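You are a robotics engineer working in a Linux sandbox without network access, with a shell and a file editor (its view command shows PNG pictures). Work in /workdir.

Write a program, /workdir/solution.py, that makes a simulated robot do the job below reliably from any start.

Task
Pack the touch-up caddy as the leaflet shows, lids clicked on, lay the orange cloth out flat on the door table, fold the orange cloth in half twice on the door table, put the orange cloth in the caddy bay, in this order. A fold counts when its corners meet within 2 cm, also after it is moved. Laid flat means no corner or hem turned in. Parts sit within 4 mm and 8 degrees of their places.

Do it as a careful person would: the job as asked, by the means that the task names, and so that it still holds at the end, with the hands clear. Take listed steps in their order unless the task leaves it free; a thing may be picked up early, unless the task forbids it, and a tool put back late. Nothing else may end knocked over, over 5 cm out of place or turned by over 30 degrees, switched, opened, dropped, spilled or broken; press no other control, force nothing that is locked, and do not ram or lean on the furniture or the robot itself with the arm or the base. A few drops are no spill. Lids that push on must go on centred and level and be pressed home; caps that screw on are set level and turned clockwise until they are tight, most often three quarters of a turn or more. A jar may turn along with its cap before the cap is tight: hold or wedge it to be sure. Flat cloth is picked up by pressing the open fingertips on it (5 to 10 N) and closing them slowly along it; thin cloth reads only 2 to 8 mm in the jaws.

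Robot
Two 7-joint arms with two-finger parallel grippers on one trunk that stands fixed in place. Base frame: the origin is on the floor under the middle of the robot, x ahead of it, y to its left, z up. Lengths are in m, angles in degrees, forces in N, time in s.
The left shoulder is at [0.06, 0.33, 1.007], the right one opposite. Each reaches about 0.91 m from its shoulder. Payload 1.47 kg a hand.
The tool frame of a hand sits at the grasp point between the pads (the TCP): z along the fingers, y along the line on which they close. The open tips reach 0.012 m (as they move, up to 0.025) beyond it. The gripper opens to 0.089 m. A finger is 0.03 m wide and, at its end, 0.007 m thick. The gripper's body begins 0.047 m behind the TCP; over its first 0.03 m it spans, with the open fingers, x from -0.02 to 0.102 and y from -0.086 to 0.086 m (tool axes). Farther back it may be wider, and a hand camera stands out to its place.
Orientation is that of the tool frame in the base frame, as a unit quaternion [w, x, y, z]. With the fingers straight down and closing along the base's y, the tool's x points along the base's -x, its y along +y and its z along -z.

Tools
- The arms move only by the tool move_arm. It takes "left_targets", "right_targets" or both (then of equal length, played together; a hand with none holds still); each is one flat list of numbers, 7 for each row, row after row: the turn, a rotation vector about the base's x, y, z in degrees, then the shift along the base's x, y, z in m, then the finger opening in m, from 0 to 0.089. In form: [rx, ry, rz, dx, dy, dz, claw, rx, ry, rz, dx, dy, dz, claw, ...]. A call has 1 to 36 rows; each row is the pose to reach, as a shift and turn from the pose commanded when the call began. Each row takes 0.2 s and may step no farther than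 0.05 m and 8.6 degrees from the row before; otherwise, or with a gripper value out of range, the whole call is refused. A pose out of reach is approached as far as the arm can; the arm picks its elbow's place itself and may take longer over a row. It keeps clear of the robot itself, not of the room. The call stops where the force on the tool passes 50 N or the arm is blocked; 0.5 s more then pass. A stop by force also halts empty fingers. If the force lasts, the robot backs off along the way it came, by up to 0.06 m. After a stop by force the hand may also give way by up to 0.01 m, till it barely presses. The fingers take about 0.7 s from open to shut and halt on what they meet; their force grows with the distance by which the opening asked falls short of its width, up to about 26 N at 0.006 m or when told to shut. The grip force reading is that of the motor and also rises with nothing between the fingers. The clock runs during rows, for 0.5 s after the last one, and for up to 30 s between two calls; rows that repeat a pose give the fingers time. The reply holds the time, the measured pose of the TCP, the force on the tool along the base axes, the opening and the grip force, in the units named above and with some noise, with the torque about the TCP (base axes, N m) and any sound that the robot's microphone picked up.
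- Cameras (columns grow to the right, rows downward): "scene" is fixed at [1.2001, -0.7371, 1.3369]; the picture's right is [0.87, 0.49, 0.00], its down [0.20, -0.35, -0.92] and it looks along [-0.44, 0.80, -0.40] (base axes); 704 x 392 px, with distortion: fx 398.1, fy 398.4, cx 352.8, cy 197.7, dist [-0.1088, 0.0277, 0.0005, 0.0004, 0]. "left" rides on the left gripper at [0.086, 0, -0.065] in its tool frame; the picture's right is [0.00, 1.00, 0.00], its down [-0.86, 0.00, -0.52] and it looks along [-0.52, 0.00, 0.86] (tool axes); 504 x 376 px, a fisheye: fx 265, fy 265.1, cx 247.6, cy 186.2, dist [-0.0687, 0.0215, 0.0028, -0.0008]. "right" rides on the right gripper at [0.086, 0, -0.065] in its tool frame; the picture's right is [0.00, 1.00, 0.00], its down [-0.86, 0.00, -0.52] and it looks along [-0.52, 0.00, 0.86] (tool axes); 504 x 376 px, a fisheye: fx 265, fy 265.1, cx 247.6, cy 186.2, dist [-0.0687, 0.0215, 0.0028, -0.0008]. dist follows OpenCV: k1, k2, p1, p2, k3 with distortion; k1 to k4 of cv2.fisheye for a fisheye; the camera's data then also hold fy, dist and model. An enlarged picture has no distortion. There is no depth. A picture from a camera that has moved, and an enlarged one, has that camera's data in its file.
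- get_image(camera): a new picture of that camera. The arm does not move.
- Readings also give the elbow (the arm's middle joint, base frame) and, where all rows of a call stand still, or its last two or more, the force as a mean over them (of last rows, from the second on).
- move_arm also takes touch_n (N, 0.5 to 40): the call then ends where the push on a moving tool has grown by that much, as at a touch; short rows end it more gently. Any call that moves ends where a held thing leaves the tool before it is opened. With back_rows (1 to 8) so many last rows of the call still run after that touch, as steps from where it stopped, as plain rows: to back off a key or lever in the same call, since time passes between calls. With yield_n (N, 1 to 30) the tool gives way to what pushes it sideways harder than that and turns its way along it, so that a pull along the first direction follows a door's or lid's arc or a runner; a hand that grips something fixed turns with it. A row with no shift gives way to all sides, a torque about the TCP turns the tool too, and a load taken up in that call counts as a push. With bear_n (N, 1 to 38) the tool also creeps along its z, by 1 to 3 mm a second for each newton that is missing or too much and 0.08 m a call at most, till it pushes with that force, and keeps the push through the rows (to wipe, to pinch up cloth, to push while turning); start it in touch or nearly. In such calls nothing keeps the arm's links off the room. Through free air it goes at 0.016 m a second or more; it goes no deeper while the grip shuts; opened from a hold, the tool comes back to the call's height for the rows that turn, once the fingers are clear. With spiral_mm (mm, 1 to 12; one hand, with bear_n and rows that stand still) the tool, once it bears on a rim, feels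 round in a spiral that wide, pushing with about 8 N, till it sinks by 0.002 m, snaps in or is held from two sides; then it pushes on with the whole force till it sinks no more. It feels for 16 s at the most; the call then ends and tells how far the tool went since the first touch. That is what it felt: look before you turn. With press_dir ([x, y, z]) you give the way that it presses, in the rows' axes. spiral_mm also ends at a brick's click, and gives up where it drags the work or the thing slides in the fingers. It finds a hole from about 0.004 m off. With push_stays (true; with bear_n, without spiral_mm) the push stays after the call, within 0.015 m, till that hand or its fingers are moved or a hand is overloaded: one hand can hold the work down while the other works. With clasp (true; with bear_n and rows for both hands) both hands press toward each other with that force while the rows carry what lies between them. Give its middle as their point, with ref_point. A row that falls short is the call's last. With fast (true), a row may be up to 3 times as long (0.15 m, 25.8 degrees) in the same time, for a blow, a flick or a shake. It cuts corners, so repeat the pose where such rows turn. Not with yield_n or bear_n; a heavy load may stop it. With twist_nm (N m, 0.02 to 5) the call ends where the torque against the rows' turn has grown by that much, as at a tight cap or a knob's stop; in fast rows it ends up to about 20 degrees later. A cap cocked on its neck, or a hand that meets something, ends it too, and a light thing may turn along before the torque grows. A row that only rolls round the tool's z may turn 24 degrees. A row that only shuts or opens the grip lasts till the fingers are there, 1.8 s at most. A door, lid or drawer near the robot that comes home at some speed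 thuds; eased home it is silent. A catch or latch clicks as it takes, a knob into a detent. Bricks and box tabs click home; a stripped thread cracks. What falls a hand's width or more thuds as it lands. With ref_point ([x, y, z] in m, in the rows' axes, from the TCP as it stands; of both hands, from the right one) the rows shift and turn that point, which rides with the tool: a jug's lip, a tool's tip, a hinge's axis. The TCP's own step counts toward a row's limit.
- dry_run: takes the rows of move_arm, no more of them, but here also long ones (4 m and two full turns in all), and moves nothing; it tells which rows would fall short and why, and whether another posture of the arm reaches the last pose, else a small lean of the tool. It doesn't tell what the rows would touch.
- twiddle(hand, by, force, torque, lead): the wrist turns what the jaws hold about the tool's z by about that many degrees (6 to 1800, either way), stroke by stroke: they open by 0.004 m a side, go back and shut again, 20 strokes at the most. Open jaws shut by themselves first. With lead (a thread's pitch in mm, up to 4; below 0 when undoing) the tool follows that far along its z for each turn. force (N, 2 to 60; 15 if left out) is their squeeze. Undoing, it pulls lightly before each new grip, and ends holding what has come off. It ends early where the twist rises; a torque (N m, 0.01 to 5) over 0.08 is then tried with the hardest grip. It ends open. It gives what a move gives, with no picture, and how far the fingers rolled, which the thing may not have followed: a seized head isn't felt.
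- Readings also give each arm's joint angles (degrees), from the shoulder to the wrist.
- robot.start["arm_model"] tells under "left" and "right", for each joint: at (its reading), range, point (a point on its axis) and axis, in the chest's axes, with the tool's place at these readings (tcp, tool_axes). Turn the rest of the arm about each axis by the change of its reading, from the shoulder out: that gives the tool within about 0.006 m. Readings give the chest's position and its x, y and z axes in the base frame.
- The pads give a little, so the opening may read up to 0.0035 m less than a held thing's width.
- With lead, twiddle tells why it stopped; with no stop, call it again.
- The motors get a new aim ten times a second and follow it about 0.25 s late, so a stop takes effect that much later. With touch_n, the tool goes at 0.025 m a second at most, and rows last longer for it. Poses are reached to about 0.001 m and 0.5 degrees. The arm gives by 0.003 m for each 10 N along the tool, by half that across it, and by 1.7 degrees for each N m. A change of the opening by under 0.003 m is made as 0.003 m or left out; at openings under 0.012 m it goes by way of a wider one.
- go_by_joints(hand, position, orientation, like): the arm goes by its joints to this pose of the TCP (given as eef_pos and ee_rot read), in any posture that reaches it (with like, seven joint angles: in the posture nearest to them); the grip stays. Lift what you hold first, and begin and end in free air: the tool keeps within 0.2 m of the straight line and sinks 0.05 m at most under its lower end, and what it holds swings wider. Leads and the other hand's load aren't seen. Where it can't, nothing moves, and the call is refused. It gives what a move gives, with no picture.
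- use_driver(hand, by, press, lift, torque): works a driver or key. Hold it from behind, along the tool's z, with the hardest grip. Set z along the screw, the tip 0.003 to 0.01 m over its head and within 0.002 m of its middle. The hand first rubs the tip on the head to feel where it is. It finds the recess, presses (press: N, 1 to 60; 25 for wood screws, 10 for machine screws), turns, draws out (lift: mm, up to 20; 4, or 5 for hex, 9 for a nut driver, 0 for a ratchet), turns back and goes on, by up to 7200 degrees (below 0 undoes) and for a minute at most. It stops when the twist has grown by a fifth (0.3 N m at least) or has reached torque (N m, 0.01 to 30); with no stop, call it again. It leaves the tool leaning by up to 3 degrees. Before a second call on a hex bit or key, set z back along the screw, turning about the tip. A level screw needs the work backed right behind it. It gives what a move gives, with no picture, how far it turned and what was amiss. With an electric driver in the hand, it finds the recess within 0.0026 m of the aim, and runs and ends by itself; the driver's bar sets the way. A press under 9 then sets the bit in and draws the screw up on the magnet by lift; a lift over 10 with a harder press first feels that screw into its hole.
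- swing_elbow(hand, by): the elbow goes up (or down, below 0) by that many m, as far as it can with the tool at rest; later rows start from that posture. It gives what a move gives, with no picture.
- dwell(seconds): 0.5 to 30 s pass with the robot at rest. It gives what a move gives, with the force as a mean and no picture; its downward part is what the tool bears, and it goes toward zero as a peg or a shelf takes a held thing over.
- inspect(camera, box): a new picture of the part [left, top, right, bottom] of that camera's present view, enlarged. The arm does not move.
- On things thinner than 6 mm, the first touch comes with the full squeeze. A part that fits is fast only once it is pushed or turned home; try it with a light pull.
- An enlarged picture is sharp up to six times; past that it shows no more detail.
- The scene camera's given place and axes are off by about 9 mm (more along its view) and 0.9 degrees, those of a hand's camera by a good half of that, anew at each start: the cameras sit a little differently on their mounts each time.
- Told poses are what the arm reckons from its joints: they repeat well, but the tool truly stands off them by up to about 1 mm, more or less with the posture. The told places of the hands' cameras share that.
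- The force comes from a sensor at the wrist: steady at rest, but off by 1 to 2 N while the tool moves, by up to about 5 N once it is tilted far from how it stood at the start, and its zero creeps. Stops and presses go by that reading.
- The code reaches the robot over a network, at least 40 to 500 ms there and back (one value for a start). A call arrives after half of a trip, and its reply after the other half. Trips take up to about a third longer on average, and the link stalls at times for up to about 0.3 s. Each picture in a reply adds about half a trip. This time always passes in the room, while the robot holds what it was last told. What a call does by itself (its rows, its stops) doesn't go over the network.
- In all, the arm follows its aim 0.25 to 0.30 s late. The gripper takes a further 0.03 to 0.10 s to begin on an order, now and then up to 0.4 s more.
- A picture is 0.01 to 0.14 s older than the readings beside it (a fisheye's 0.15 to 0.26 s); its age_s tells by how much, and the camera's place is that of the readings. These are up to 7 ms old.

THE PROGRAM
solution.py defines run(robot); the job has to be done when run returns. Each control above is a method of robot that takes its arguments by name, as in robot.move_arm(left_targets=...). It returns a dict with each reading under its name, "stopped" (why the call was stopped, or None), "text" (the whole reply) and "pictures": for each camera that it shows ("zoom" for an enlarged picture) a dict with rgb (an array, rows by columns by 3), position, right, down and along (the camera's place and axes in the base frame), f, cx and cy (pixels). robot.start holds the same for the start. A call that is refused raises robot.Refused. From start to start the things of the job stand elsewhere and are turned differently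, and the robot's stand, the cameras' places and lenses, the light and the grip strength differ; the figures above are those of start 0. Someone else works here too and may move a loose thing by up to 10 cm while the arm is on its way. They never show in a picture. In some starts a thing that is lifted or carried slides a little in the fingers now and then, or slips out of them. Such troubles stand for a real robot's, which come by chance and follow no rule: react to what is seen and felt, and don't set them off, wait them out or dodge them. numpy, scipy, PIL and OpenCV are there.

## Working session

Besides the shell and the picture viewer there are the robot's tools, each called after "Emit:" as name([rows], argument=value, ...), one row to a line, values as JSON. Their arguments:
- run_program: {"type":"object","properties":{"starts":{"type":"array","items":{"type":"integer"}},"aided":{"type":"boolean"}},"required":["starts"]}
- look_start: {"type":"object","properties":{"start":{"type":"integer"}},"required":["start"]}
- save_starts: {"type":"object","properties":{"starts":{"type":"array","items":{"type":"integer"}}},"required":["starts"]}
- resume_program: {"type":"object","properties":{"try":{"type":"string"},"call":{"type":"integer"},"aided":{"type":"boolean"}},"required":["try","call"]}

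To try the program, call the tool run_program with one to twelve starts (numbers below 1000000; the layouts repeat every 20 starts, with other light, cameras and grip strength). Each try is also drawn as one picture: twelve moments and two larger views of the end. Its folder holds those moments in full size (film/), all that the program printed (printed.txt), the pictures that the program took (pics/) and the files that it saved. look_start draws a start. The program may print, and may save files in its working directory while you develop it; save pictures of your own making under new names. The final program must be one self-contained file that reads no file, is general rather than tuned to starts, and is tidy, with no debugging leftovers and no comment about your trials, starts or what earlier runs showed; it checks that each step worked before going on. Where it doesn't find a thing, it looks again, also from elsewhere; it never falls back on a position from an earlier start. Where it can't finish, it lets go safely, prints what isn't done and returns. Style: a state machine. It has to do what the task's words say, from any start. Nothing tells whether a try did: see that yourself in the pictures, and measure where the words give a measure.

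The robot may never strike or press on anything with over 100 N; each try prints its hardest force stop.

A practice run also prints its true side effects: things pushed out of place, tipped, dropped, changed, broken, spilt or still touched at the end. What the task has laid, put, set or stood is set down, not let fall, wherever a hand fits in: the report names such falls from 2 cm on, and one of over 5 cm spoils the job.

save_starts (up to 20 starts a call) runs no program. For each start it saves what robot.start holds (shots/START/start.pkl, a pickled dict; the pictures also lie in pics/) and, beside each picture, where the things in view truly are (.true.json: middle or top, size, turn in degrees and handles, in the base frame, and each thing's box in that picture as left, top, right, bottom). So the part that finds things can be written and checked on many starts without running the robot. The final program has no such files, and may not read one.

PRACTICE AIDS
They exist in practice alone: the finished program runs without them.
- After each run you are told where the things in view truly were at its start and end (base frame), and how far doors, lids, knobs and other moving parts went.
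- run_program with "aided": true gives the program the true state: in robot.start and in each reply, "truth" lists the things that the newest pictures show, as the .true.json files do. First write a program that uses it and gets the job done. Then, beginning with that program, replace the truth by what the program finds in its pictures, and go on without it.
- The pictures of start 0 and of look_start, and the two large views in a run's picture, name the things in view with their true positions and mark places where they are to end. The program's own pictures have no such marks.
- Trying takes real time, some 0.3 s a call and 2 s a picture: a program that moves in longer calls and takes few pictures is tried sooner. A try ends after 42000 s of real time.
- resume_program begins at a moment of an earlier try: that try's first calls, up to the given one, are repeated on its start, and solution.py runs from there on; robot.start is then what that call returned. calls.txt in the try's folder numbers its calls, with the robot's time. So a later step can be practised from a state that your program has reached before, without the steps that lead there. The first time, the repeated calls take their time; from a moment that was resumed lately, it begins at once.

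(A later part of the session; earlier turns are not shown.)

View /workdir/tmp/last44.png

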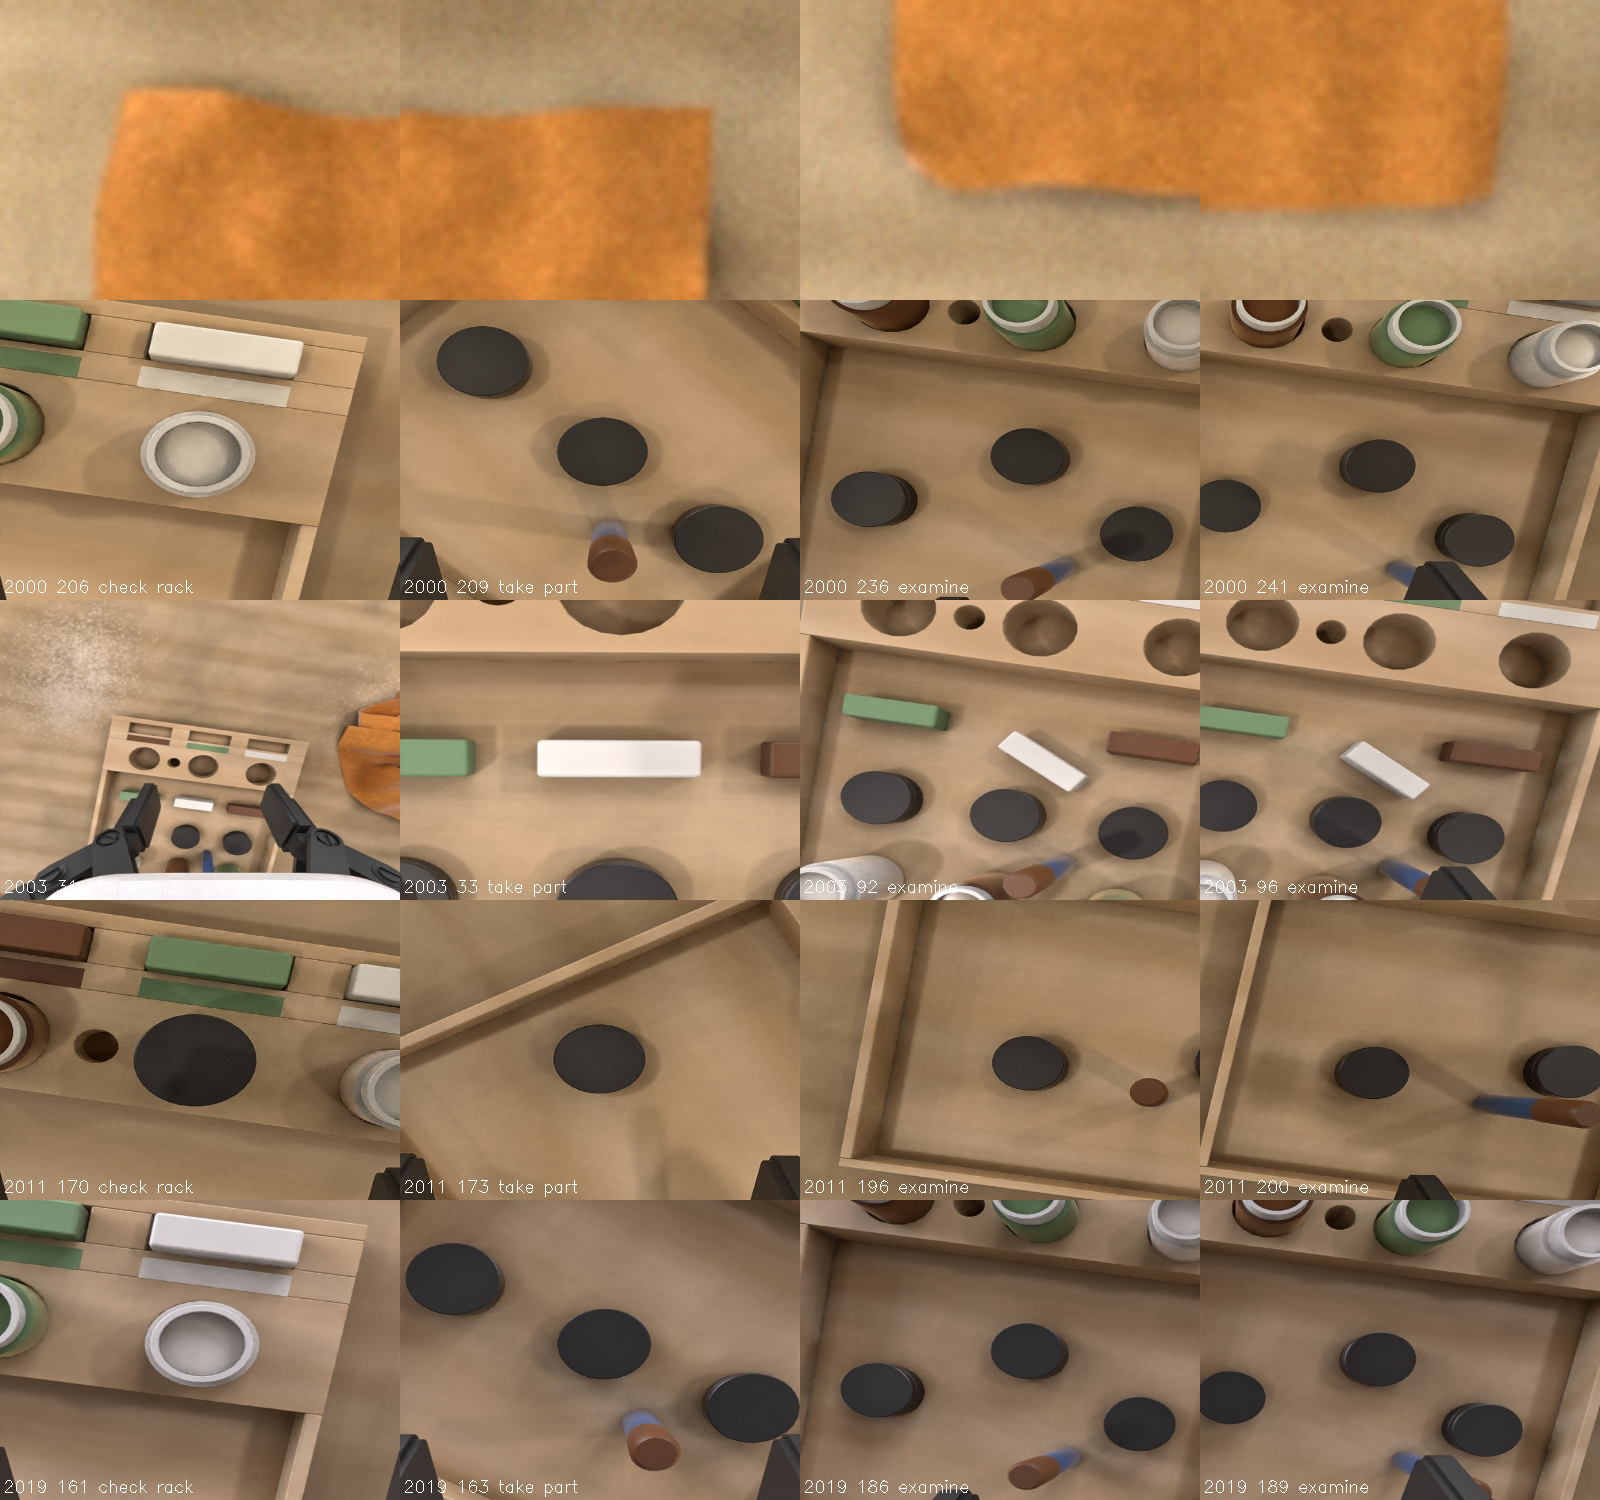

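```bash
cd /workdir && sed -n 1,6p solution.py; sed -n 1425,1439p solution.py; sed -n 2052,2071p solution.py; cmp solution.py runs/044_start2019/solution.py && echo "identical to the tested file"
```

```text
"""Packs the touch-up caddy, lays the orange cloth out, folds it twice and puts it into the caddy's bay.

The job is a state machine: every state is a method that does one step, checks it and returns the next state.
The left hand's camera does all the looking. The leaflet's stand is slid aside for the work with both hands and put back.
Lengths are in metres, angles in degrees.
"""
        foot, taken = self.held
        R = Rot.from_euler('z', yaw - 90 - heading(taken[:, 1]), degrees=True).as_matrix() @ taken
        return at(xy, z) - R @ foot, R

    def foot(self):
        return self.arm.p + self.arm.R @ self.held[0]

    def carry(self, relief, end, gate, margin):
        """Takes the held part to just over a pose, no higher than the things on the way ask for. False if it slid or was stopped."""
        arm, width = self.arm, self.arm.width
        route = plan_carry(relief, np.vstack([self.load, hand_points(self.span)]), (arm.p, arm.R), end, gate, margin)
        for leg in (route[:-5], route[-5:]):
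            if self.rig.go(arm, *leg, step=0.025) or abs(arm.width - width) > 0.002:
                return False
        return True
    def undone(self):
        standing, folding = self.standing, self.folding
        steps = [(f'packing the {seat.colour} {seat.kind.name}', seat.filled) for seat in self.packing.seats] or [('packing the caddy', False)]
        steps += [('laying the cloth flat', folding.flat), ('folding the cloth twice', folding.folds == 2), ('putting the cloth in the bay', folding.stowed),
                  ('putting the leaflet back', standing.home is None or length(standing.pose[:2] - standing.home[:2]) < 0.04)]
        return [step for step, done in steps if not done]


def run(robot):
    job = Job(robot)
    state, after_trouble = job.get_ready, [job.give_up, job.withdraw]
    while state:
        print(f'{job.rig.reply["time_s"]:.0f} s:', state.__name__.replace('_', ' '))
        try:
            state = state()
        except Exception as trouble:   # whatever it is, the hands have to let go safely
            print('Cannot go on:', repr(trouble))
            state = after_trouble.pop(0) if after_trouble else None
    undone = job.undone()
    print('Not done: ' + '; '.join(undone) if undone else 'All done.')
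identical to the tested file
```

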